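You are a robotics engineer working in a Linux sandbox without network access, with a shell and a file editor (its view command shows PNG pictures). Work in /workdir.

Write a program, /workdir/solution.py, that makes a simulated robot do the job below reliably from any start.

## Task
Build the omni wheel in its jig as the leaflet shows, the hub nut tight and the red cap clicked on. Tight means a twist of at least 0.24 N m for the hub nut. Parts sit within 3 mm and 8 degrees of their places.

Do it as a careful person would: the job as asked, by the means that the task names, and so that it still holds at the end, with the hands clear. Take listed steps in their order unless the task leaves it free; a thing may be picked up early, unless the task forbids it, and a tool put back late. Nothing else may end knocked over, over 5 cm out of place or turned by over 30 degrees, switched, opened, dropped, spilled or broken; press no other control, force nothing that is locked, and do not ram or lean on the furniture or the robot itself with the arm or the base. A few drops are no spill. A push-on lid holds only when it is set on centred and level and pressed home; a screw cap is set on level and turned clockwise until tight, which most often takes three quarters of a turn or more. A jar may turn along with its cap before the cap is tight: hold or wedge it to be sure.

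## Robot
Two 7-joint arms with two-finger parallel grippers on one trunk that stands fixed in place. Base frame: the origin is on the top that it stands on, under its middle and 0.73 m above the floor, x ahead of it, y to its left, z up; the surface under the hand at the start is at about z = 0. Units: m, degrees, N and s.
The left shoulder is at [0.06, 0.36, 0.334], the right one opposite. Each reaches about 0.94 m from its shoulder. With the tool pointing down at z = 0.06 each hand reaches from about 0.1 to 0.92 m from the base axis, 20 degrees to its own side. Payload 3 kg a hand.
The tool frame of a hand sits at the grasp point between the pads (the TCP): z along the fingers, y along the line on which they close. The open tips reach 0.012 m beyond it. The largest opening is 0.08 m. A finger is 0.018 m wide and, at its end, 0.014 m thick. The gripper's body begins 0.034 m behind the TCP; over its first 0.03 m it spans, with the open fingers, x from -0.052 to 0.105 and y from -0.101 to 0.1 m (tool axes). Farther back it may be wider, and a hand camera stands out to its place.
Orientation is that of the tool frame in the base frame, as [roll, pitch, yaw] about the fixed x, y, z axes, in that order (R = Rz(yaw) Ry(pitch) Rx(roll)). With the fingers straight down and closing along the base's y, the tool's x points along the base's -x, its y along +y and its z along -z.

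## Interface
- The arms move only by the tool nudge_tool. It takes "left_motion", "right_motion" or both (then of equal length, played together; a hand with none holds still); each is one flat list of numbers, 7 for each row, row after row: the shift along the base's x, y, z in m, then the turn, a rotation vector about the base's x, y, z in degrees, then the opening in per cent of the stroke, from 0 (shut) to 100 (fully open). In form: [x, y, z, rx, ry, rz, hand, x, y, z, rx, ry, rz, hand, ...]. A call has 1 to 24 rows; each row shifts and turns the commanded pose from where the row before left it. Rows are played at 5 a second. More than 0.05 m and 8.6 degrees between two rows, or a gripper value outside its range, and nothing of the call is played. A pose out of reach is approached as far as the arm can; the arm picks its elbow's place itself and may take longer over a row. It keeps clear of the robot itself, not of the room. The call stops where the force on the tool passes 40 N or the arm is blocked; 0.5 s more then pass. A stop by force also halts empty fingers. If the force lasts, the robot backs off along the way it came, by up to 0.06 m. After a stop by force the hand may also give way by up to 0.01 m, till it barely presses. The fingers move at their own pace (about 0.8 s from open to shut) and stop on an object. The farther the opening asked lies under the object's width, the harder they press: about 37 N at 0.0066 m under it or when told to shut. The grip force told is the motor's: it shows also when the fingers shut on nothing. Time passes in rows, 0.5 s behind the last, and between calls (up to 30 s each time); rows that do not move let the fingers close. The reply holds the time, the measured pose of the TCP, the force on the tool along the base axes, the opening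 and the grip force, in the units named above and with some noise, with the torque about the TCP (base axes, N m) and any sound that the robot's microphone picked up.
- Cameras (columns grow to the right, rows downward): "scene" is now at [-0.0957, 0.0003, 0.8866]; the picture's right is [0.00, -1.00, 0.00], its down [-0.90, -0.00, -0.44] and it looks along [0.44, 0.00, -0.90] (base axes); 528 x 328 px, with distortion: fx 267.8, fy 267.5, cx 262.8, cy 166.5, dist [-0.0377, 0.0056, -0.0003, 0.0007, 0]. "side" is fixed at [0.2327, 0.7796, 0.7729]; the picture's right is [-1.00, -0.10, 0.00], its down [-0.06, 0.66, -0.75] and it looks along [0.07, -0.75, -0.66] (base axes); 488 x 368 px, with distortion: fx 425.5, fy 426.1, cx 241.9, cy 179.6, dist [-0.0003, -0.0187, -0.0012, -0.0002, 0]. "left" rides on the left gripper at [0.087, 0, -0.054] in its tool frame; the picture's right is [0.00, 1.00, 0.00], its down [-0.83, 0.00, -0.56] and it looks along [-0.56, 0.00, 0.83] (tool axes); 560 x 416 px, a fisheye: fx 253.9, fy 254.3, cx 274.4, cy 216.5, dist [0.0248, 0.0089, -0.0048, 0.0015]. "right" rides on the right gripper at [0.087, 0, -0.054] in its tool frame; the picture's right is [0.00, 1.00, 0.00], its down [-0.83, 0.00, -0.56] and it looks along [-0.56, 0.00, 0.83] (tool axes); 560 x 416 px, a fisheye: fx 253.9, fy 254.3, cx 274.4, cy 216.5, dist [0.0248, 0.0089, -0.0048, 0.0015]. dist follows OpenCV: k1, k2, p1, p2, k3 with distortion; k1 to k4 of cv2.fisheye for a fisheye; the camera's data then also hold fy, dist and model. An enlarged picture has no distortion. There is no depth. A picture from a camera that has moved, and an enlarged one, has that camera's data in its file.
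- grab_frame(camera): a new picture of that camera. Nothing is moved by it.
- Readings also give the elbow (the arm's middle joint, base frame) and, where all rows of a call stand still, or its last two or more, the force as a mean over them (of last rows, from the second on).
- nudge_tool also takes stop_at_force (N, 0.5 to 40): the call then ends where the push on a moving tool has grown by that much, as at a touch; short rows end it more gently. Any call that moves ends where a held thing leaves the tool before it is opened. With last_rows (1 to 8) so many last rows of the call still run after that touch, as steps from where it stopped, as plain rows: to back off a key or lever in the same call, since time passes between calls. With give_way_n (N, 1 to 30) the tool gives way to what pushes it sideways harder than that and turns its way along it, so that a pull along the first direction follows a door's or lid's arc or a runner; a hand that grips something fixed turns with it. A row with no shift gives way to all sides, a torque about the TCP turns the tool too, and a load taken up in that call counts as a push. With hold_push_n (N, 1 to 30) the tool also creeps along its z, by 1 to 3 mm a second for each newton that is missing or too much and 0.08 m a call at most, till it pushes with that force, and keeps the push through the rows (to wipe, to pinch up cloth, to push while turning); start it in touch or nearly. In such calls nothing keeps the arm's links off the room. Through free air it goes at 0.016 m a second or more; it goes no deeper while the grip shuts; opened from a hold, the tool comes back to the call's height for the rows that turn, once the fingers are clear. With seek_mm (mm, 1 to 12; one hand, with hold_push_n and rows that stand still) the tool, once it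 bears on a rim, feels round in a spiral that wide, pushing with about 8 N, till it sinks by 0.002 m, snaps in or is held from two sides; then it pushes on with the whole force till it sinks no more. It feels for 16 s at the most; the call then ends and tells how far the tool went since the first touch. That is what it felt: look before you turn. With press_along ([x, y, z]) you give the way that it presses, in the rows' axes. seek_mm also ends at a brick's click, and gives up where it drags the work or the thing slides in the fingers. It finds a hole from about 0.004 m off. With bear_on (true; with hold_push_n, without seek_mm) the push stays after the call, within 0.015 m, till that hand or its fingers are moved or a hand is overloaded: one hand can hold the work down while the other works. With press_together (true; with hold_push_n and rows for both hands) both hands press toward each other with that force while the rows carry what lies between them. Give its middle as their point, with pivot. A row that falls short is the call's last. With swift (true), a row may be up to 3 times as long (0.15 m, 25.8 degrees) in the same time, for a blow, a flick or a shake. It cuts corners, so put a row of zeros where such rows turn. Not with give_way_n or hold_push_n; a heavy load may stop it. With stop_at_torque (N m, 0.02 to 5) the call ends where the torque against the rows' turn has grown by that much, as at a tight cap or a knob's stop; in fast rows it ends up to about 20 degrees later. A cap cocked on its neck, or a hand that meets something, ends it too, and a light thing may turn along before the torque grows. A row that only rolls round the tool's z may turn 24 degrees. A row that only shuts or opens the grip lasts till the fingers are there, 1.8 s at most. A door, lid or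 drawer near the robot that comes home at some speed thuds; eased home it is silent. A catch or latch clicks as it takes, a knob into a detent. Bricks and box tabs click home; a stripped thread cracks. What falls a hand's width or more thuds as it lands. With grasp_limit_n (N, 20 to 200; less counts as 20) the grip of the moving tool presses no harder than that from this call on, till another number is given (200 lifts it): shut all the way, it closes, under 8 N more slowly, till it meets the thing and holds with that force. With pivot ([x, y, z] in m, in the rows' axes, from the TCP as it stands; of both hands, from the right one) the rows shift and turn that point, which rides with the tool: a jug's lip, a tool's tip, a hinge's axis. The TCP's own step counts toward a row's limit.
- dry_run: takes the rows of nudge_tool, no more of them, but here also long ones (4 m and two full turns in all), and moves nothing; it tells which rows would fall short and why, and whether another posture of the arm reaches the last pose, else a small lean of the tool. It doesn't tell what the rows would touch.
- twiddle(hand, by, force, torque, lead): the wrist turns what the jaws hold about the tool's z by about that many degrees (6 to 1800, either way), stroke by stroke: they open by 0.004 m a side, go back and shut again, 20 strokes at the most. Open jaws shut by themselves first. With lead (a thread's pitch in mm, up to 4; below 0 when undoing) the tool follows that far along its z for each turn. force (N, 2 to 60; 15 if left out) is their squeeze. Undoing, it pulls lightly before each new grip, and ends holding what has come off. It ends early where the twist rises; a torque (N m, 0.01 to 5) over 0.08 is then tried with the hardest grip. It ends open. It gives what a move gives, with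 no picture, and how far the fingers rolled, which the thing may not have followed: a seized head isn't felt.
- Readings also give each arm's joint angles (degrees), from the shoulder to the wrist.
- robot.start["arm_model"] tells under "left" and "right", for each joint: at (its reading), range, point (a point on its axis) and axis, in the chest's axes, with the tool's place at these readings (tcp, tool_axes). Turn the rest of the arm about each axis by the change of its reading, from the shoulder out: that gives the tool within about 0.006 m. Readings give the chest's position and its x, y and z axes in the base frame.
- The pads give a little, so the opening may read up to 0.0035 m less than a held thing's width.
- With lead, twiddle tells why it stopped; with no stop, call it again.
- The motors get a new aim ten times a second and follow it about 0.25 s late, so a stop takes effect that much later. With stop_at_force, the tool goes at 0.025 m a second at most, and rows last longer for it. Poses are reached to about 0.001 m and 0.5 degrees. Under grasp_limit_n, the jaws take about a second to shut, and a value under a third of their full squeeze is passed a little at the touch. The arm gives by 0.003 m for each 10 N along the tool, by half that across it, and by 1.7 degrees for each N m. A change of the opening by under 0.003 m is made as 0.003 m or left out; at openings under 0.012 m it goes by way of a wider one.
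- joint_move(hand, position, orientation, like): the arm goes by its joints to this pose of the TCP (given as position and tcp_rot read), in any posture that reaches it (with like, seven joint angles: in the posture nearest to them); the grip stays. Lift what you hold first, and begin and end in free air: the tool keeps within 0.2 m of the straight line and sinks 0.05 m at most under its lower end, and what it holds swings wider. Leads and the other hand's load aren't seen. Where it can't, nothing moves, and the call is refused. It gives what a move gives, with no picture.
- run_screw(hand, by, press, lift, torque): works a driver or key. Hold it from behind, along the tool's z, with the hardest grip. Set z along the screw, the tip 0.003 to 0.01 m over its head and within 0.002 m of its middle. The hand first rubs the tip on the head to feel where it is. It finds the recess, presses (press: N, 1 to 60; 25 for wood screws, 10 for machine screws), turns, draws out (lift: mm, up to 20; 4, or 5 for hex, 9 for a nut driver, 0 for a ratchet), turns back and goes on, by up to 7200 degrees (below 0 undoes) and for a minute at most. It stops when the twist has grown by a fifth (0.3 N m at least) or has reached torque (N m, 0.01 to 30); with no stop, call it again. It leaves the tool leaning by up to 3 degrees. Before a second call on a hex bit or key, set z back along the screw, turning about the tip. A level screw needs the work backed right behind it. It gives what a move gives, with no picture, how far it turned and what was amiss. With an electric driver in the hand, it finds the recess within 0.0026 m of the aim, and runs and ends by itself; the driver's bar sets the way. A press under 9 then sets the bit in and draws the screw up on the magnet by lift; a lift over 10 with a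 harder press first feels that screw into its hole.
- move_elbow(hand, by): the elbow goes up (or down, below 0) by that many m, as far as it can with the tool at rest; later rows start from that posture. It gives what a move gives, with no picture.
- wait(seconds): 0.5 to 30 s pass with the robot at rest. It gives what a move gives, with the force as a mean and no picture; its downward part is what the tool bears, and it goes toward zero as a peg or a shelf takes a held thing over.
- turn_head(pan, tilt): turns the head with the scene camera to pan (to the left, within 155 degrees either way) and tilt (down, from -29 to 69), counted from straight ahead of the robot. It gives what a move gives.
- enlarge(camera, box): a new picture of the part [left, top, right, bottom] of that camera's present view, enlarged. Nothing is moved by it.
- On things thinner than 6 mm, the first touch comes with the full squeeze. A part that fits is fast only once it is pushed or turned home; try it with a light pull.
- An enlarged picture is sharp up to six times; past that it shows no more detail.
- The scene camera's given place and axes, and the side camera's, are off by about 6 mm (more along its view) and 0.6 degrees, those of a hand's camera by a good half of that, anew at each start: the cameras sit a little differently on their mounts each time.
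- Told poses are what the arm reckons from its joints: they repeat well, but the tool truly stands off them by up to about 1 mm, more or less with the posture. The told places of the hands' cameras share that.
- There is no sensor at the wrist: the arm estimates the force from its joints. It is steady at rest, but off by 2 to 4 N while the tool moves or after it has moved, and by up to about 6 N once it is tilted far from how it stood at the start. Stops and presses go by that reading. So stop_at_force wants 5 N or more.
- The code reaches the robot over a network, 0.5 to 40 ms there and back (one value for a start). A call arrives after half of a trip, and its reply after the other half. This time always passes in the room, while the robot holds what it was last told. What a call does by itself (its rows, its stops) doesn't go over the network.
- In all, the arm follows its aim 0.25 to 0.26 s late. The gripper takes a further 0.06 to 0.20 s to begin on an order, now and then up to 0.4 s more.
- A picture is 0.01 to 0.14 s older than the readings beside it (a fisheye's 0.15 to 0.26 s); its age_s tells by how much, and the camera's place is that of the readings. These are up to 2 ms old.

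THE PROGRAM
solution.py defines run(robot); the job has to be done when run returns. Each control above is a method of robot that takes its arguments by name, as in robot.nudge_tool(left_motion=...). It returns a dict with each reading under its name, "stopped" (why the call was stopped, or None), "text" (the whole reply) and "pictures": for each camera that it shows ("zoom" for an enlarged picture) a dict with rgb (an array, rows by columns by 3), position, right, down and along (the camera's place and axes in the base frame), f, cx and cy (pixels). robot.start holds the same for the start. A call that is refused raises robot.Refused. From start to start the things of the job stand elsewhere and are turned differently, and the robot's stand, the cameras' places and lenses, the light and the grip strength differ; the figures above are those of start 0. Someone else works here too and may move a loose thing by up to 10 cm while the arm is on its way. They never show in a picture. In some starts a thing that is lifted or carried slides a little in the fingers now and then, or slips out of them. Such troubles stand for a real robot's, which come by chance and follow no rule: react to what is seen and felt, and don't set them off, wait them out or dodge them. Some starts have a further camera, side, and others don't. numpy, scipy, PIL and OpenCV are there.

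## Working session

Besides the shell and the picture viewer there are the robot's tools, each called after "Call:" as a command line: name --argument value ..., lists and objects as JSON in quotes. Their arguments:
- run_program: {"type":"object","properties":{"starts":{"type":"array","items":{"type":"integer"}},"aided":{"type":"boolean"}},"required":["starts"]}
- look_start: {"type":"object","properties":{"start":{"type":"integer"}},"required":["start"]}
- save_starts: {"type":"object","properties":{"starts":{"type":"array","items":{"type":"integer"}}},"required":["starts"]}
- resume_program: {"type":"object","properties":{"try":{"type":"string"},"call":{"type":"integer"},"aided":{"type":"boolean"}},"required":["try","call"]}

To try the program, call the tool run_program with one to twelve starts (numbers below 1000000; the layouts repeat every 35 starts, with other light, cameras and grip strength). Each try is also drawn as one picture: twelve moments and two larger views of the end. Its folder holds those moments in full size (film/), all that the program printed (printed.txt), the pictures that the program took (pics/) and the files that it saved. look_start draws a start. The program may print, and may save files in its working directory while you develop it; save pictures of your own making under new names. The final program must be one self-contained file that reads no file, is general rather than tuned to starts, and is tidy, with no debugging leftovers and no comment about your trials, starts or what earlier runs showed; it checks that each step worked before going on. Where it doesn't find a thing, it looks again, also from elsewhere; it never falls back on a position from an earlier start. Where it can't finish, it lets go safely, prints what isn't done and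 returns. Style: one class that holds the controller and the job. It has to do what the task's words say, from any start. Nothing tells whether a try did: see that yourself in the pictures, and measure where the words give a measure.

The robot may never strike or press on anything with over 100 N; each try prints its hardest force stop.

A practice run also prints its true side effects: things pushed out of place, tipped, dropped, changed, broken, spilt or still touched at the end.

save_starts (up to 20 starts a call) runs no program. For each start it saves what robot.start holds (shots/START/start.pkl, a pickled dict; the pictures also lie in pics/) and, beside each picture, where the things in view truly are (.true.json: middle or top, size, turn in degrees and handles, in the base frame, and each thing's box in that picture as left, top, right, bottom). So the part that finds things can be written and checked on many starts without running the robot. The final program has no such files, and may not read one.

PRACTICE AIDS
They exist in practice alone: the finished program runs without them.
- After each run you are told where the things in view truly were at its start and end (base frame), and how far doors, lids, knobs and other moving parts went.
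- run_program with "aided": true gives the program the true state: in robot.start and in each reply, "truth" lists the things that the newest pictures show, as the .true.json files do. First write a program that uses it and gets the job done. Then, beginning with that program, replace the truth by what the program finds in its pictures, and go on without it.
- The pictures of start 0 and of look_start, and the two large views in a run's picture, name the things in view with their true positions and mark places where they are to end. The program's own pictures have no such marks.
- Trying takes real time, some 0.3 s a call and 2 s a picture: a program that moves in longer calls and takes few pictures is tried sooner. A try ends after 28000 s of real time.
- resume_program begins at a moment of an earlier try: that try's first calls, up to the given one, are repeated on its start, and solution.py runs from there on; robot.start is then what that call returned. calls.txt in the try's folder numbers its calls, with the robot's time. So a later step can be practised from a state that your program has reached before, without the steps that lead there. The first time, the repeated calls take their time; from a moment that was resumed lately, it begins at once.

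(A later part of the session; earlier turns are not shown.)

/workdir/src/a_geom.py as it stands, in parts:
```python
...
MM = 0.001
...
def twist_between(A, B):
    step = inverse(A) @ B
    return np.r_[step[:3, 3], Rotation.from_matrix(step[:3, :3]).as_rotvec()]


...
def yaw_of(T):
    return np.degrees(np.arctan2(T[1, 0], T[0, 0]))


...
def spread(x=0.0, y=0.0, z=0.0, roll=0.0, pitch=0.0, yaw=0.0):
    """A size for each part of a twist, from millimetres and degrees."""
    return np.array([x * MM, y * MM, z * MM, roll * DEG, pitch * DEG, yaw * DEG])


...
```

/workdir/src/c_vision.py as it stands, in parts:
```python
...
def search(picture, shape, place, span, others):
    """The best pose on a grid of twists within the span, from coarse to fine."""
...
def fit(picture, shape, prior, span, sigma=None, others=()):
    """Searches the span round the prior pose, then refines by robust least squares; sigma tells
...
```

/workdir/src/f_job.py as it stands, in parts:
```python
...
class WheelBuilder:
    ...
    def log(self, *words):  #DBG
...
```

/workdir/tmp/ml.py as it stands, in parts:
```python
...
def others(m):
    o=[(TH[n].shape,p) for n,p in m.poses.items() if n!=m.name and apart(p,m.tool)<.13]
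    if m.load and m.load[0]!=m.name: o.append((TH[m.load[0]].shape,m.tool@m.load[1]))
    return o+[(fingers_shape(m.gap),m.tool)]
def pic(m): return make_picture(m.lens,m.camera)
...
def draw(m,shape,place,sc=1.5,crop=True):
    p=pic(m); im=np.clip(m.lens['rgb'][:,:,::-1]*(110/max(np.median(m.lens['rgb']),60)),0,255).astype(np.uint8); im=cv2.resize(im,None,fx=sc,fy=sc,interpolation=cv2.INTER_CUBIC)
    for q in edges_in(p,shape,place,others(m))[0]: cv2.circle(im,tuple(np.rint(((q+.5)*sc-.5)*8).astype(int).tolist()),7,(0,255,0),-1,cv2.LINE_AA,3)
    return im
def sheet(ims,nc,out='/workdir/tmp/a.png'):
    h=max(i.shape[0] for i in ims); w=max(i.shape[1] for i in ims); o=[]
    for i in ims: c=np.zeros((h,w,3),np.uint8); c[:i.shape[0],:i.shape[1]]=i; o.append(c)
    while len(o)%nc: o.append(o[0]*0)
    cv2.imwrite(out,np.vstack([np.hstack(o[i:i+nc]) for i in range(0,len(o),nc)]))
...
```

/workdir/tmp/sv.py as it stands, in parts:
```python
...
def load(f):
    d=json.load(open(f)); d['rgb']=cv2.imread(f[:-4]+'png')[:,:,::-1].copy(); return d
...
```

```bash
cd /workdir && cat src/c_vision.py | sed -n 60,190p
```

```text
    return np.where(seen[..., None], pixels, -1e4)


def shows(view, pixels, border=3):
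    return ((pixels > border) & (pixels < view.size - 1 - border)).all(-1)


def sample(picture, pixels):
    """The colours at a two-dimensional array of pixels."""
    return cv2.remap(picture.smooth, pixels.astype(np.float32), None, cv2.INTER_CUBIC,
                     borderMode=cv2.BORDER_REPLICATE)


def edges_in(picture, shape, place, others=()):
    """The shape's visible edges in the picture: their pixels and directions, how they move with a
    twist of the shape, and the share of them that the other things leave to be seen."""
    eye = picture.camera[:3, 3]
    local, along = outline(shape, carry(inverse(place), eye))
    points = carry(place, local)
    pixels = project(picture, points)
    keep = shows(picture, pixels)
    for other, its_place in others:
        keep &= ~hidden_by(other, carry(inverse(its_place), points), carry(inverse(its_place), eye))
    local, along, points, pixels = local[keep], along[keep], points[keep], pixels[keep]
    flow = np.stack([project(picture, points + 1e-5 * axis) - pixels for axis in place[:3, :3].T], -1) / 1e-5
    tangent = unit(np.einsum("nij,nj->ni", flow, along))
    motion = np.concatenate([flow, np.cross(local[:, None], flow)], 2)
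    return pixels, tangent, motion, keep.sum() / max(len(keep), 1)


def colour_steps(picture, pixels, normal, reach):
    """The colour steps along each normal, shading apart: offsets, and strengths from 0 (no step) to 1."""
    offsets = np.arange(-reach - 1.5, reach + 1.6, 0.5)
    tangent = np.stack([normal[:, 1], -normal[:, 0]], 1)
    across = pixels[:, None] + offsets[:, None] * normal[:, None]
    profile = sum(sample(picture, across + k * tangent[:, None]) for k in (-3, -1.5, 0, 1.5, 3)) / 5
    rise = profile[:, 2:] - profile[:, :-2]
    slope = np.linalg.norm(rise - np.median(rise, axis=1, keepdims=True), axis=-1)
    before, here, after = slope[:, :-2], slope[:, 1:-1], slope[:, 2:]
    peak = (here > before) & (here >= after) & shows(picture, across[:, 2:-2])
    fine = np.where(peak, 0.25 * (after - before) / np.maximum(2 * here - before - after, 1e-6), 0)
    return offsets[2:-2] + fine, peak * here**2 / (here**2 + (3 * picture.grain) ** 2)


def search(picture, shape, place, span, others):
    """The best pose on a grid of twists within the span, from coarse to fine."""
    pixels, tangent, motion, _ = edges_in(picture, shape, place, others)
    free = np.flatnonzero(span)
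    if len(pixels) < 10 or not len(free):
        return place
    sway = np.sqrt((motion[..., free] ** 2).sum(1).mean(0)) * span[free]
    pitch = max(2.0, (np.prod(2 * np.maximum(sway, 2)) / 12000) ** (1 / len(free)))
    counts = np.ceil(sway / pitch).astype(int)
    grid = np.stack(np.meshgrid(*[np.linspace(-s, s, 2 * n + 1) for s, n in zip(span[free], counts)]), -1)
    grid = grid.reshape(-1, len(free))
    play = np.abs(motion) @ span
    low, high = np.clip([(pixels - play).min(0), (pixels + play).max(0) + 1], 0, picture.size - 1).astype(int)
    window = [one[low[1]:high[1] + 1, low[0]:high[0] + 1] for one in picture.maps]
    maps = np.array([cv2.GaussianBlur(one, (0, 0), pitch / 2) for one in widened(window, pitch / 2)])
    ways, support = map_for(tangent), []
    for twists in np.array_split(grid, len(grid) // 200 + 1):
        u, v = (np.clip(np.rint(pixels[:, k] + twists @ motion[:, k, free].T), low[k], high[k]).astype(int) - low[k]
                for k in (0, 1))
        support.extend(maps[ways, v, u].sum(1))
    place = twisted(place, grid[np.argmax(support)] @ np.eye(6)[free])
    return search(picture, shape, place, span * 0.4, others) if sway.max() > 15 else place


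def fit(picture, shape, prior, span, sigma=None, others=()):
    """Searches the span round the prior pose, then refines by robust least squares; sigma tells
    how far the pose may leave the prior. The score is the share of the visible edges that the
    picture bears out."""
    place = search(picture, shape, prior, span, others)
    firmness = 1 / np.maximum(span if sigma is None else sigma, 1e-6) ** 2
    for widths in ((2.5, 2.0, 1.5), (1.3, 1.0, 0.8, 0.8)):
        pixels, tangent, motion, cover = edges_in(picture, shape, place, others)
        if len(pixels) < 10:
            return Record(pose=prior, information=np.zeros((6, 6)), score=0.0, cover=0.0)
        normal = np.stack([-tangent[:, 1], tangent[:, 0]], 1)
        jacobian = np.einsum("ni,nij->nj", normal, motion)
        offsets, strength = colour_steps(picture, pixels, normal, 3 * np.ceil(widths[0]))
        twist, rows = np.zeros(6), np.arange(len(pixels))
        for width in widths:
            weight = strength * np.exp(-0.5 * ((offsets - (jacobian @ twist)[:, None]) / width) ** 2)
            best = weight.argmax(1)
            weighted = jacobian.T * weight[rows, best] / 4
            information = weighted @ jacobian
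            twist = np.linalg.solve(information + np.diag(firmness),
                                    weighted @ offsets[rows, best] + firmness * twist_between(place, prior))
        place = twisted(place, twist)
    return Record(pose=place, information=information, score=weight[rows, best].mean(), cover=cover)


def colour_at(picture, shape, place):
    """The name of the colour that the picture shows within the shape, judged against the table's."""
    inner = shape.middle + (shape.points - shape.middle) * (0.7, 0.7, 1)
    own = np.median(sample(picture, project(picture, carry(place, inner))[None])[0], 0)
    red, green, blue = np.log((own.clip(0) + 4) / (picture.usual + 4))
    hues = {"black" if green < -0.5 else "grey": (0, 0), "blue": (-0.25, 0.4), "yellow": (0.1, -0.4), "red": (0.7, 0)}
    return min(hues, key=lambda name: np.hypot(hues[name][0] - red + green, hues[name][1] - blue + green))


def make_plan(pictures, low, high, pitch):
    """One picture of the table between two corners, as if taken straight down from the same place."""
    eye = pictures[0].camera[:3, 3]
    x, y = np.meshgrid(np.arange(low[0], high[0], pitch), np.arange(high[1], low[1], -pitch))
    ground = np.stack([x, y, 0 * x], -1)
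    total, weights = np.zeros(ground.shape, np.float32), np.zeros(x.shape, np.float32)
    for picture in pictures:
        pixels = project(picture, ground).astype(np.float32)
        weight = np.clip(np.minimum(pixels, picture.size - 1 - pixels).min(-1), 0, 20).astype(np.float32)
        total += weight[..., None] * cv2.remap(picture.lens["rgb"], pixels, None, cv2.INTER_LINEAR)
        weights += weight
    lens = {"rgb": total / np.maximum(weights, 1e-6)[..., None], "f": eye[2] / pitch,
            "cx": (eye[0] - low[0]) / pitch, "cy": (high[1] - eye[1]) / pitch}
    plan = make_picture(lens, frame(eye, spin(0, 180)), float(np.median([picture.grain for picture in pictures])))
    plan.open = cv2.erode((weights > 0).astype(np.uint8), np.ones((9, 9), np.uint8))
    plan.maps, plan.usual = [one * plan.open for one in plan.maps], np.median(plan.smooth[plan.open > 0], 0)
    return plan


def rule_out(plan, points):
    """Marks what the hull of these points hides as no place to look for things."""
    points = points[points[:, 2] < 0.85 * plan.camera[2, 3]]
    pixels = project(plan, points)
    pixels = pixels[pixels[:, 0] > -1e4]
    if len(pixels) > 2:
        cv2.fillConvexPoly(plan.open, cv2.convexHull(pixels.astype(np.int32)), 0)


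def hunt(plan, shape, rest, low, high, count):
```

```bash
cd /workdir && cat runs/035_start214/log.txt | cut -c1-220; cat tmp/ml.py; ls runs | wc -l; du -sh runs; df -h /workdir | tail -1
```

```text
 407.7 left (254.0 -405.9 215.2 | 179.8 0.1 76.1) [57.9 62.9 41.2 46.4 -36.7 80 -16.9] 0.05 [14 183.5]
 407.7 right (346.5 -360.5 557.2 | -179.9 0.0 179.9) [0 -45.1 0 125 -0.1 100 0] 0.07 [54.9 377.3]
 407.7 clear above 0.00 [57.9 62.9 41.2 46.4 -36.7 80 -16.9]
 407.7 route 0 0
 407.7      via left (281.1 -264.9 107.2 | -149.2 -21.0 85.8)
 407.7 route 1 2
 407.7      via left (495.7 -69.7 218.2 | 164.3 -34.2 102.7)
 407.7 route 2 2
 407.7      via left (248.8 -311.3 196.0 | -165.8 -7.5 94.1) (257.0 -194.4 138.2 | -137.1 -12.8 76.2) (412.4 193.5 394.2 | 161.3 -33.0 122.3)
 407.7 route 3 4
 407.7      via left (428.3 80.0 170.9 | -168.2 -53.1 91.8) (385.7 59.0 549.4 | 170.3 -2.0 118.7)
 407.7 route 4 3
 407.7 route 0 0
 407.7 route 1 0
 407.7      via left (258.2 -56.0 184.0 | -170.8 -48.5 107.6) (489.9 409.9 766.7 | 161.5 18.4 154.9)
 407.7 route 2 3
 407.7 route 3 0
 407.7      via left (265.9 -379.1 148.9 | -169.6 -6.1 101.4) (408.9 105.4 226.5 | -166.7 -34.7 107.8)
 407.7 route 4 3
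 407.7 route 0 0
 407.7      via left (270.8 -260.9 119.2 | -168.0 -17.7 71.3)
 407.7 route 1 2
 407.7 route 2 0
 407.7      via left (369.2 -295.7 141.6 | 172.4 -9.3 89.6) (339.0 327.2 497.3 | -177.6 -13.7 -175.0)
 407.7 route 3 3
 407.7      via left (470.4 -115.9 264.1 | 140.1 -27.1 101.4) (346.7 360.0 556.7 | -180.0 0.0 -180.0)
 407.7 route 4 3
 407.7      via left (445.2 -241.3 87.8 | 171.9 -10.9 125.3) (361.1 -34.6 319.7 | -175.5 -24.4 100.5) (371.3 377.5 408.5 | -170.4 -20.2 -178.6)
 422.4 True
import pickle,glob,sys,time
for f in sorted(glob.glob('/workdir/src/[a-e]_*.py')): exec(open(f).read())
cv2.setNumThreads(0); TH=make_things()
def ms(*runs):
    out=[]
    for r in runs:
        for f in sorted(glob.glob(f'/workdir/runs/{r}/m*.pkl')):
            m=Record(**pickle.load(open(f,'rb'))); m.file=f[14:]; out.append(m)
    return out
def others(m):
    o=[(TH[n].shape,p) for n,p in m.poses.items() if n!=m.name and apart(p,m.tool)<.13]
    if m.load and m.load[0]!=m.name: o.append((TH[m.load[0]].shape,m.tool@m.load[1]))
    return o+[(fingers_shape(m.gap),m.tool)]
def pic(m): return make_picture(m.lens,m.camera)
def fmt(w): return "(%.1f %.1f %.1f | %.1f %.1f %.1f)" % (*(w[:3, 3] / MM), *Rotation.from_matrix(w[:3, :3]).as_euler("xyz", degrees=True))
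def draw(m,shape,place,sc=1.5,crop=True):
    p=pic(m); im=np.clip(m.lens['rgb'][:,:,::-1]*(110/max(np.median(m.lens['rgb']),60)),0,255).astype(np.uint8); im=cv2.resize(im,None,fx=sc,fy=sc,interpolation=cv2.INTER_CUBIC)
    for q in edges_in(p,shape,place,others(m))[0]: cv2.circle(im,tuple(np.rint(((q+.5)*sc-.5)*8).astype(int).tolist()),7,(0,255,0),-1,cv2.LINE_AA,3)
    return im
def sheet(ims,nc,out='/workdir/tmp/a.png'):
    h=max(i.shape[0] for i in ims); w=max(i.shape[1] for i in ims); o=[]
    for i in ims: c=np.zeros((h,w,3),np.uint8); c[:i.shape[0],:i.shape[1]]=i; o.append(c)
    while len(o)%nc: o.append(o[0]*0)
    cv2.imwrite(out,np.vstack([np.hstack(o[i:i+nc]) for i in range(0,len(o),nc)]))
def dims(M,fn,x,free,z,n=3,sig=spread(3,3,.15,.1,.1,3),w0=2.5):
    P=[pic(m) for m in M]; O=[others(m) for m in M]; T=[pose(*m.pose[:2,3],z(m),yaw_of(m.pose)) for m in M]; T0=list(T)
    def alledges(s,eye): return np.vstack([s.edges]+[moved(contour(h,r,carry(inverse(t),eye)/MM),t) for h,r,t in s.rounds])
    for it in range(n):
        s=fn(x); S=[fn({**x,k:x[k]+.002}) for k in free]; k=len(free); N=k+6*len(M); H=np.zeros((N,N)); g=np.zeros(N); sc=[]
        for i,(p,o,t) in enumerate(zip(P,O,T)):
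            eye=carry(inverse(t),p.camera[:3,3]); E=alledges(s,eye); px,nn,J,_=edges_in(p,s,t,o)
            allpx=project(p,carry(t,E[:,:3]*MM)); idx=np.linalg.norm(px[:,None]-allpx,axis=2).argmin(1)
            D=np.stack([((project(p,carry(t,alledges(q,eye)[idx,:3]*MM))-px)*nn).sum(1)/.002 for q in S],1)
            of,st=colour_steps(p,px,nn,9); w=st*np.exp(-.5*(of/(w0 if it<n-2 else 1.3))**2); b=w.argmax(1); r=np.arange(len(px)); w=w[r,b]; sc.append(w.mean())
            A=np.zeros((len(px),N)); A[:,:k]=D; A[:,k+6*i:k+6*i+6]=J; H+=A.T*w@A/4; g+=A.T*w@of[r,b]/4
            sl=slice(k+6*i,k+6*i+6); H[sl,sl]+=np.diag(1/sig**2); g[sl]+=twist_between(t,T0[i])/sig**2
        H[:k,:k]+=np.eye(k)*.5; d=np.linalg.solve(H,g); x={**x,**{a:x[a]+e for a,e in zip(free,d)}}
        T=[twisted(t,d[k+6*i:k+6*i+6]) for i,t in enumerate(T)]
    print({a:round(float(x[a]),2) for a in free},np.round(sc,2),np.round([t[2,3]/MM for t in T],1)); return x,T
107
14G	runs
/dev/vda        252G   15G   67G  19% /
```

```bash
cd /workdir && cat > tmp/pk.py <<'EOF'
import re,glob,sys,numpy as np,collections
rows=[]
for f in sorted(glob.glob('/workdir/runs/0[23]*/log.txt')):
    if int(f.split('/')[3][:3])<int(sys.argv[1]): continue
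    L=open(f).read().split('\n')
    for i,l in enumerate(L):
        m=re.match(r'\s*[\d.]+ fit (.*?) (left|right) \((.*?)\|(.*?)\)',l)
        if not m: continue
        sees=[];pe=[]
        for k in L[i+1:]:
            if re.match(r'\s*[\d.]+ (fit|STEP|pick|set down|dump)',k): break
            s=re.match(r'\s*[\d.]+\s+see (.*?) \(.*off \[(.*?)\] score (\S+) cover (\S+)',k)
            if s: sees.append(s.groups())
            p=re.search(r'peck (\d+) height (\S+)',k)
            if p: pe.append(float(p[2]))
        if len(sees)>1: rows.append((m[1],f.split('/')[3],round(abs(float(m[4].split()[1]))),sees[0],sees[1],len(pe)))
by=collections.defaultdict(list)
for r in rows: by['roller' if 'roller' in r[0] else r[0]].append(r)
for k,v in by.items():
    o=np.array([[float(x) for x in r[4][1].split()] for r in v])
    print(k,len(v),'pecks',sorted(collections.Counter(r[5] for r in v).items()),'base off sd',o.std(0).round(2),'score',np.percentile([float(r[4][2]) for r in v],[0,10,50]))
for k,v in by.items():
    for r in v:
        if r[5]>3: print(k,r[1],'lean',r[2],'load',r[3][1:],'base',r[4][1:],r[5])
EOF
python3 tmp/pk.py 22
```

```text
hub 61 pecks [(1, 41), (2, 3), (3, 6), (4, 1), (5, 3), (6, 1), (8, 1), (9, 1), (18, 1), (21, 1), (28, 1), (42, 1)] base off sd [0.6  0.41 0.19 0.06 0.07 0.17] score [0.62 0.68 0.76]
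blue carrier 44 pecks [(1, 44)] base off sd [0.84 0.49 0.12 0.14 0.12 0.42] score [0.52  0.56  0.625]
roller 340 pecks [(1, 339), (2, 1)] base off sd [0.61 0.63 0.26 0.07 0.07 0.59] score [0.7  0.83 0.86]
blue cover 42 pecks [(1, 38), (2, 3), (3, 1)] base off sd [0.35 0.57 0.18 0.07 0.04 0.98] score [0.78 0.8  0.82]
yellow carrier 41 pecks [(1, 33), (2, 2), (3, 4), (4, 1), (12, 1)] base off sd [0.88 0.89 0.07 0.08 0.08 1.27] score [0.35 0.4  0.45]
yellow cover 41 pecks [(1, 35), (2, 4), (3, 2)] base off sd [0.52 0.52 0.21 0.05 0.04 0.36] score [0.76 0.79 0.84]
nut 41 pecks [(1, 41)] base off sd [0.89 1.   0.06 0.02 0.02 0.9 ] score [0.44 0.51 0.59]
cap 41 pecks [(1, 41)] base off sd [0.48 0.43 0.3  0.07 0.07 0.  ] score [0.59 0.68 0.77]
hub 023_start75 lean 0 load ('0.4 0.4 0.3 0.2 -0.2 0.1', '0.74', '1.00') base ('0 0.4 0.3 -0 -0 -0', '0.75', '0.84') 4
hub 023_start86 lean 0 load ('-0.9 0 -0.3 -0.2 0.6 0', '0.75', '1.00') base ('0.9 0.3 0.1 0 0 0.4', '0.79', '0.84') 5
hub 024_start109 lean 35 load ('0.1 1 -0.4 0.5 -1.1 -0.1', '0.58', '0.91') base ('-1.2 -0.3 -0.1 0.1 0 0', '0.71', '0.60') 18
hub 030_start143 lean 20 load ('1.3 -0.2 3.3 -0.2 -3.1 -0.6', '0.64', '0.95') base ('-0.2 0.2 0 0 0 0', '0.77', '0.70') 28
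hub 030_start146 lean 20 load ('0.2 -0.8 -0.2 -0.4 -1 -0.2', '0.78', '0.97') base ('-0.4 -0.6 0.2 0 0 -0.1', '0.75', '0.86') 8
hub 030_start151 lean 20 load ('2.9 -0.1 2 0.1 -2.9 -0.4', '0.64', '0.96') base ('0.3 0.3 -0 -0 0 0', '0.75', '0.69') 5
hub 032_start157 lean 35 load ('0.8 0.1 -1.2 -0.2 -1.1 -0.3', '0.63', '0.85') base ('-2.3 0.3 0.2 0 0.1 -0.1', '0.62', '0.61') 21
hub 032_start162 lean 0 load ('-0.2 -0.6 0.8 -0.2 -0 0.1', '0.65', '1.00') base ('0.2 -0.4 0.5 0 -0 -0', '0.68', '0.84') 6
hub 032_start178 lean 20 load ('1.6 -0.3 1.9 0 -3.2 0', '0.68', '0.97') base ('0 -0.4 -0 0 -0 0', '0.69', '0.68') 42
hub 032_start187 lean 0 load ('0 0.5 -0.2 0.2 0.1 0.3', '0.76', '1.00') base ('0.7 0.2 -0.3 -0 0 -0', '0.70', '0.83') 9
hub 034_start214 lean 35 load ('1.1 0.3 1 -0 -0.9 -0.2', '0.60', '0.81') base ('-1 -0.4 -0 0.1 0 -0.4', '0.71', '0.59') 5
yellow carrier 023_start86 lean 0 load ('-0 -0.4 -0.2 0.1 0.3 0', '0.90', '0.82') base ('0.7 -1.8 -0.1 -0.1 0.2 -2.5', '0.40', '0.50') 4
yellow carrier 034_start214 lean 0 load ('0.9 -0.1 -0.7 0.1 -0.1 -0.1', '0.92', '0.82') base ('0.9 -0.2 -0 0 0 -3.2', '0.48', '0.51') 12
```

```bash
cd /workdir && for r in 032_start178 030_start143; do echo == $r; grep -n "STEP hub" -A400 runs/$r/log.txt | awk '/STEP blue carrier/{exit} {print}' | grep -v "stopped" | cut -d- -f2- | cut -c1-130 | awk 'NR<30 || /fit|pick|set down|jig/ {print} {l[NR]=$0} END{for(i=NR-8;i<=NR;i++)print l[i]}'; grep calibrated runs/$r/log.txt; done
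```

```text
== 032_start178
24:  75.5 STEP hub
  75.5 pick hub right (303.3 -472.3 68.4 | 180.0 -20.0 -166.8) [-29.5 -14.4 10.4 168.4 -11.9 43.3 -23] 3.68
  82.7    see hub (302.7 -470.7 -0.4 | -0.0 -0.0 10.4) off [-0.2 1.7 -0.4 -0 -0 -2.8] score 0.63 cover 1.00
  87.6    see hub (302.8 -470.9 -0.7 | -0.0 -0.0 10.8) off [0.1 -0.2 -0.2 0 0 0.3] score 0.66 cover 1.00
  88.9    gap 15.80 25.50
  91.3 fit hub right (330.0 -99.8 76.4 | 180.0 -20.0 -89.9) [48 4.1 -0.1 150.2 -19.9 42.5 -25.6] 0.67
  96.1    see hub (330.4 -97.8 45.0 | -0.3 -3.1 90.1) off [1.6 -0.3 1.9 0 -3.2 0] score 0.68 cover 0.97
  96.1    see jig (330.0 -100.2 -0.0 | 0.0 -0.0 0.1) off [0 -0.4 -0 0 -0 0] score 0.69 cover 0.68
 100.0    peck 0 height 8.96 err [-0.1 -0.2] [-2.8 0.3 -0.3]
 101.0    see hub (329.7 -100.7 16.6 | 0.2 -0.0 90.1) off [-0.3 0.2 -0.3 0.1 0 -0] score 0.66 cover 0.97
 104.2    peck 1 height 8.81 err [0.2 -0.1] [-0.8 1.6 1.9]
 105.3    see hub (329.8 -100.7 16.7 | 0.2 0.0 89.9) off [-0.4 0.4 -0.1 0 0 -0.2] score 0.67 cover 0.90
 109.1    peck 2 height 2.76 err [-0.4 2] [-0.2 1.6 -1.2]
 110.1    see hub (329.6 -98.2 9.9 | 0.1 -0.3 90.5) off [-0.1 -0 -0.8 -0 0.1 -0.1] score 0.65 cover 0.97
 113.1    peck 3 height 2.33 err [-0.2 1.7] [-0.3 3.9 0.2]
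 114.1    see hub (329.5 -98.4 10.0 | 0.1 -0.9 90.1) off [0.1 0.3 -0.3 0.2 -0.2 0.1] score 0.66 cover 0.97
 117.1    peck 4 height 2.62 err [-0.3 1.9] [-0.5 1.9 -1]
 118.1    see hub (329.7 -98.3 10.2 | 0.1 -0.6 90.7) off [-0 -0 -0.4 0.1 -0.2 -0.1] score 0.66 cover 0.96
 121.4    peck 5 height 2.57 err [-0.3 2.2] [0.8 2 0]
 122.4    see hub (329.7 -98.2 10.2 | -0.4 -0.6 91.2) off [-0.2 -0 -0.3 0.1 0.1 0.1] score 0.69 cover 0.96
 125.3    peck 6 height 2.49 err [-0.2 1.4] [2.2 1.7 0.2]
 126.3    see hub (329.9 -101.2 9.8 | 0.3 1.0 90.2) off [-2.4 -0 -0.7 0.1 1.4 -0] score 0.64 cover 0.90
 129.4    peck 7 height 1.66 err [-0.3 0] [0.1 -1.5 1.2]
 130.5    see hub (329.7 -100.8 9.6 | -0.0 0.6 90.8) off [-0.6 -0 -0.1 0 0 0.4] score 0.67 cover 0.90
 133.4    peck 8 height 1.90 err [-0.2 -0.4] [1.4 -2.2 1.1]
 134.4    see hub (329.9 -100.6 9.6 | -0.4 0.3 91.2) off [0 -0.2 -0.3 -0.4 0 0.1] score 0.67 cover 0.87
 137.3    peck 9 height 1.75 err [-0.6 -0.1] [-0.2 -1.9 1.4]
 138.3    see hub (329.6 -100.5 9.3 | 0.0 0.5 90.2) off [-0.3 -0.2 -0.4 -0.1 0 0.2] score 0.68 cover 0.90
 141.5    peck 10 height 1.96 err [-0.6 0.1] [0.8 -2.7 0.1]
 158.3    see jig (329.5 -100.0 -0.5 | 0.1 0.0 0.1) off [-0.4 0.1 -0.5 0.1 0.1 0] score 0.73 cover 0.70
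 220.9    see jig (329.7 -100.1 -0.6 | 0.2 0.1 0.1) off [0.2 -0 -0.1 0 0 -0] score 0.78 cover 0.69
 279.8 set down hub (160.0 -140.0 0.0 | 0.0 0.0 0.0) [65.9 -18 3.7 171.7 -8.2 45.3 -14] 2.09
 290.8 pick hub left (160.0 -140.0 66.0 | 180.0 0.0 90.0) [77.7 13.7 0.9 135.6 -0.4 30.6 -11] 1.59
 309.2 fit hub left (329.8 -100.3 73.4 | -179.9 -0.2 90.1) [59.6 19.1 0 130.6 -0 30.5 -30.3] 0.19
 311.6    see jig (330.2 -100.1 -0.2 | -0.0 0.1 -0.2) off [0.4 -0 0.4 -0.2 -0 -0.3] score 0.77 cover 0.83
 300.7    see hub (160.3 -139.7 0.2 | -0.1 0.0 89.7) off [0.3 -0.3 0.2 -0.1 0 -0.3] score 0.70 cover 1.00
 305.5    see hub (160.4 -139.5 0.1 | 0.1 -0.0 -90.2) off [-0.2 0.1 -0.1 0 -0 0.1] score 0.73 cover 1.00
 306.7    gap 15.80 24.90
 309.2 fit hub left (329.8 -100.3 73.4 | -179.9 -0.2 90.1) [59.6 19.1 0 130.6 -0 30.5 -30.3] 0.19
 311.6    see hub (330.0 -99.5 41.6 | 0.2 1.0 -89.6) off [0.3 -0 -0.8 0.4 0.7 0.3] score 0.71 cover 0.93
 311.6    see jig (330.2 -100.1 -0.2 | -0.0 0.1 -0.2) off [0.4 -0 0.4 -0.2 -0 -0.3] score 0.77 cover 0.83
 316.2    peck 0 height -0.15 err [-0.1 0.1] [0.7 0.1 2.9]
 319.4    see hub (329.8 -99.6 8.7 | 0.1 -0.2 -91.0) off [-0.5 -0.4 1 0.2 -0.2 -0.8] score 0.64 cover 0.93
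 320.6 dump 1 rss 346
  47.1 calibrated left [1.7 -2.9 1 -0.1 0 -0] (330.2 -99.9 0.0 | 0.0 0.0 -0.3)
  74.3 calibrated right [-0.7 1.3 -2.8 -0.1 0.1 0.1] (330.0 -99.8 0.0 | 0.0 0.0 0.1)
== 030_start143
24:  79.0 STEP hub
  79.0 pick hub right (300.9 -473.1 68.4 | 180.0 -20.0 -168.1) [-21.5 -14.4 1 168.5 -15 43.9 -20] 3.78
  86.8    see hub (303.8 -470.6 -0.4 | -0.0 -0.1 11.0) off [3.3 1.8 -0.4 -0 -0.1 -0.9] score 0.65 cover 1.00
  91.8    see hub (303.9 -470.6 -0.3 | -0.1 -0.1 10.4) off [0.2 -0 0.2 -0 -0 -0.7] score 0.65 cover 1.00
  93.0    gap 15.90 25.70
  95.5 fit hub right (330.2 -99.7 76.4 | -180.0 -20.0 -90.2) [48 4.2 -0.1 150.1 -19.8 42.6 -25.4] 0.63
 100.1    see hub (330.4 -98.2 45.8 | -0.0 -2.9 89.2) off [1.3 -0.2 3.3 -0.2 -3.1 -0.6] score 0.64 cover 0.95
 100.1    see jig (330.0 -99.5 0.0 | 0.0 0.0 -0.2) off [-0.2 0.2 0 0 0 0] score 0.77 cover 0.70
 104.5    peck 0 height 9.45 err [0.1 -0.1] [-0.8 -0.1 0.5]
 105.5    see hub (330.0 -99.1 17.5 | -0.0 -0.2 90.1) off [0.4 0.2 0.1 -0 -0.1 0.2] score 0.63 cover 0.95
 109.0    peck 1 height 9.48 err [0.9 0.3] [-1.7 -0.4 0.1]
 110.0    see hub (330.5 -99.3 17.1 | 0.0 0.4 90.1) off [-0.1 0.4 -0.4 0 0.3 0.1] score 0.61 cover 0.90
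 114.1    peck 2 height 3.50 err [0.2 2.1] [-0.9 -0.2 1.4]
 115.1    see hub (330.2 -97.0 10.9 | -0.2 -0.5 90.4) off [0.4 0.1 -0.6 -0.1 -0 -0.1] score 0.62 cover 0.96
 118.6    peck 3 height 3.25 err [-0 1.7] [0.1 1.8 0.8]
 119.6    see hub (329.7 -97.3 11.2 | -0.1 -0.9 89.8) off [0.5 0.2 -0.1 -0 -0.3 0.1] score 0.61 cover 0.94
 122.8    peck 4 height 3.44 err [0.1 1.7] [0.9 -1.2 1.4]
 123.8    see hub (330.0 -97.2 11.2 | -0.2 -0.5 90.3) off [0.7 0.2 -0.3 -0 -0.4 -0.1] score 0.62 cover 0.95
 127.4    peck 5 height 3.58 err [0.3 2] [1.8 0.1 0]
 128.4    see hub (330.3 -97.0 11.2 | -0.6 -0.7 90.7) off [0.5 -0 -0.4 -0.1 -0.2 0] score 0.58 cover 0.97
 131.6    peck 6 height 3.58 err [0.4 1.4] [-0.4 0.6 -0.6]
 132.6    see hub (330.4 -97.4 11.0 | 0.1 -0.8 89.8) off [0.7 0.1 -0.6 0.1 -0.4 0.1] score 0.60 cover 0.97
 135.8    peck 7 height 3.33 err [0.1 2] [0 -2.5 0.2]
 136.8    see hub (329.9 -97.3 11.2 | -0.2 -0.2 90.5) off [0.1 0.2 -0.2 0 -0.1 0.2] score 0.62 cover 0.94
 140.0    peck 8 height 3.06 err [0.1 1.1] [1.3 0.2 -0.3]
 141.0    see hub (330.3 -97.1 10.7 | -0.5 -1.2 90.7) off [1.3 -0.1 -0.4 0 -0.6 -0] score 0.59 cover 0.96
 144.4    peck 9 height 3.23 err [0.5 1.4] [-0.9 -0.9 1.3]
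 145.5    see hub (330.4 -97.3 10.9 | 0.0 -0.5 90.0) off [0.9 0.1 -0.4 0.1 -0.5 0.3] score 0.61 cover 0.97
 149.0    peck 10 height 3.49 err [-0 2.3] [2 -1.2 0.1]
 167.2    see jig (330.2 -99.2 0.1 | 0.1 0.0 -0.1) off [0.2 0.3 0.1 0 -0 0] score 0.77 cover 0.62
 217.1    see hub (329.6 -97.9 11.1 | -0.2 -0.1 90.1) off [0.2 0.2 -0.3 -0.1 -0.2 0.2] score 0.60 cover 0.91
 220.7    peck 11 height 3.41 err [0.5 0.7] [-0.8 2.8 -2]
 221.8    see hub (330.2 -97.9 10.9 | 0.3 -0.8 90.3) off [0.6 0.5 -0.6 0.1 -0.2 -0.2] score 0.60 cover 0.91
 225.1    peck 12 height 3.23 err [0.2 1.4] [-0.8 -0.2 1.2]
 226.1    see hub (330.5 -97.6 10.9 | -0.2 0.1 89.4) off [0.2 -0.1 -0.4 -0.1 -0.1 0.2] score 0.54 cover 0.94
 229.7    peck 13 height 3.26 err [-0.4 0.9] [-0.7 0.6 -0.5]
 230.8    see hub (329.2 -100.1 7.0 | -0.2 3.1 90.6) off [-1.9 0.6 -4.3 -0.1 3.6 0.6] score 0.56 cover 0.78
 234.8    see hub (329.5 -99.5 5.0 | -0.0 0.4 90.6) off [-0.3 0.6 -3.1 -0 0.4 0.7] score 0.54 cover 0.93
 236.3 dump 1
  48.7 calibrated left [0.6 -5.2 0.9 0.4 0.1 0] (330.0 -99.5 0.0 | 0.0 0.0 -0.1)
  77.5 calibrated right [-0.2 -1.7 3 0.1 0.1 0.1] (330.2 -99.7 0.0 | 0.0 0.0 -0.2)
```

```bash
cd /workdir && cat > tmp/yc.py <<'EOF'
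exec(open('/workdir/tmp/ml.py').read())
R=[]
for r in sorted(glob.glob('/workdir/runs/0[23]*')):
    r=r.split('/')[-1]
    if int(r[:3])<22: continue
    fs=sorted(glob.glob(f'/workdir/runs/{r}/v*_hub.jpg'))
    for f in fs:
        k=int(f.split('/')[-1][1:4]); ld=lambda k: Record(**pickle.load(open(f'/workdir/runs/{r}/m{k:03d}.pkl','rb')))
        m=ld(k)
        if not m.load or m.load[0] not in sys.argv[1:]: continue
        for j in range(k+1,k+40):
            try: e=ld(j)
            except Exception: e=None; break
            if not e.load: break
        if e is None or e.name!=m.load[0]: continue
        p=pic(m); O=others(m); sh=TH['hub'].shape
        def best(span,sig): return max((fit(p,sh,m.prior,s*span,sig,O) for s in (0,.3,1)),key=lambda s:s.score)
        c=[m.prior,m.pose,best(spread(3,3),spread(2,2,.3,.2,.2,.05)).pose,best(spread(1.5,1.5),spread(.5,.5,.3,.2,.2,.05)).pose,best(spread(1.5,1.5),spread(.15,.15,.1,.05,.05,.05)).pose]
        R.append([[*((x-e.pose)[:2,3]/MM),(yaw_of(x)-yaw_of(e.pose)+22.5)%45-22.5] for x in c])
R=np.array(R); print(len(R)); print('mean',R.mean(0).round(2)); print('rms',np.sqrt((R**2).mean(0)).round(2)); print('max',np.abs(R).max(0).round(2))
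EOF
OMP_NUM_THREADS=1 timeout 550 python3 tmp/yc.py "yellow carrier" & OMP_NUM_THREADS=1 timeout 550 python3 tmp/yc.py "blue carrier" > tmp/o2.txt; wait; cat tmp/o2.txt
```

```text
41
mean [[ 0.14  0.04  0.14]
 [-0.   -0.11 -0.08]
 [ 0.02 -0.07  0.14]
 [ 0.08 -0.04  0.14]
 [ 0.07  0.08  0.14]]
rms [[0.8  0.65 1.12]
 [0.44 0.5  0.54]
 [0.44 0.57 1.12]
 [0.48 0.44 1.12]
 [0.71 0.59 1.12]]
max [[2.27 1.66 2.89]
 [1.27 1.44 2.4 ]
 [1.25 1.39 2.89]
 [0.98 1.39 2.89]
 [2.13 1.65 2.89]]
44
mean [[-0.12  0.3   0.18]
 [ 0.03  0.03 -0.04]
 [ 0.08  0.01  0.18]
 [ 0.01  0.03  0.18]
 [-0.1   0.2   0.18]]
rms [[0.83 0.69 0.52]
 [0.31 0.34 0.41]
 [0.33 0.31 0.52]
 [0.34 0.31 0.52]
 [0.6  0.51 0.52]]
max [[2.73 1.74 1.96]
 [0.79 0.77 1.7 ]
 [0.77 0.77 1.96]
 [0.77 0.62 1.96]
 [2.93 1.88 1.96]]
```

```bash
cd /workdir && cat > tmp/jg.py <<'EOF'
exec(open('/workdir/tmp/ml.py').read())
R=[];ims=[]
for f in sorted(glob.glob('/workdir/runs/0[23]*/v*_jig.jpg')):
    r=f.split('/')[3]
    if int(r[:3])<22: continue
    k=int(f.split('/')[-1][1:4]); m=Record(**pickle.load(open(f'/workdir/runs/{r}/m{k:03d}.pkl','rb')))
    if not m.load: continue
    p=pic(m); O=others(m); sh=TH['jig'].shape
    def best(span,sig): return max((fit(p,sh,m.prior,s*span,sig,O) for s in (0,.3,1)),key=lambda s:s.score)
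    a=best(spread(1.5,1.5),spread(.5,.5,.3,.2,.2,.05))
    o=[twist_between(m.prior,x)/spread(*[1]*6) for x in (m.pose,a.pose)]; R.append(o)
    if np.abs(o[0][:2]).max()>1.1:
        print(r,np.round(o,1).tolist(),round(m.score,2),round(a.score,2)); ims+=[draw(m,sh,m.pose,1.1),draw(m,sh,m.prior,1.1)]
print(np.std(R,0).round(2)); sheet(ims[-6:],2)
EOF
OMP_NUM_THREADS=1 timeout 550 python3 tmp/jg.py
```

```text
024_start109 [[-1.2, -0.3, -0.1, 0.1, 0.0, 0.0], [-1.1, -0.2, -0.1, 0.1, 0.1, -0.0]] 0.71 0.73
027_start109 [[-1.2, -0.4, 0.1, -0.1, 0.1, 0.2], [-1.1, -0.4, 0.1, -0.1, 0.2, 0.0]] 0.78 0.76
030_start148 [[2.3, 0.2, 0.1, -0.1, 0.0, -0.0], [2.2, 0.2, 0.1, -0.1, -0.0, -0.0]] 0.84 0.82
032_start156 [[1.3, 0.7, 0.1, -0.1, 0.0, -0.4], [1.1, 0.3, -0.3, -0.3, -0.1, -0.0]] 0.76 0.77
032_start157 [[-2.3, 0.3, 0.2, 0.0, 0.1, -0.1], [-2.0, 0.3, 0.2, 0.0, -0.0, -0.0]] 0.62 0.58
032_start179 [[-0.0, -1.9, -0.0, -0.0, 0.0, -0.0], [-0.0, -1.9, -0.0, 0.0, 0.0, -0.0]] 0.85 0.83
[[0.58 0.4  0.2  0.06 0.07 0.16]
 [0.54 0.38 0.19 0.07 0.07 0.01]]
```

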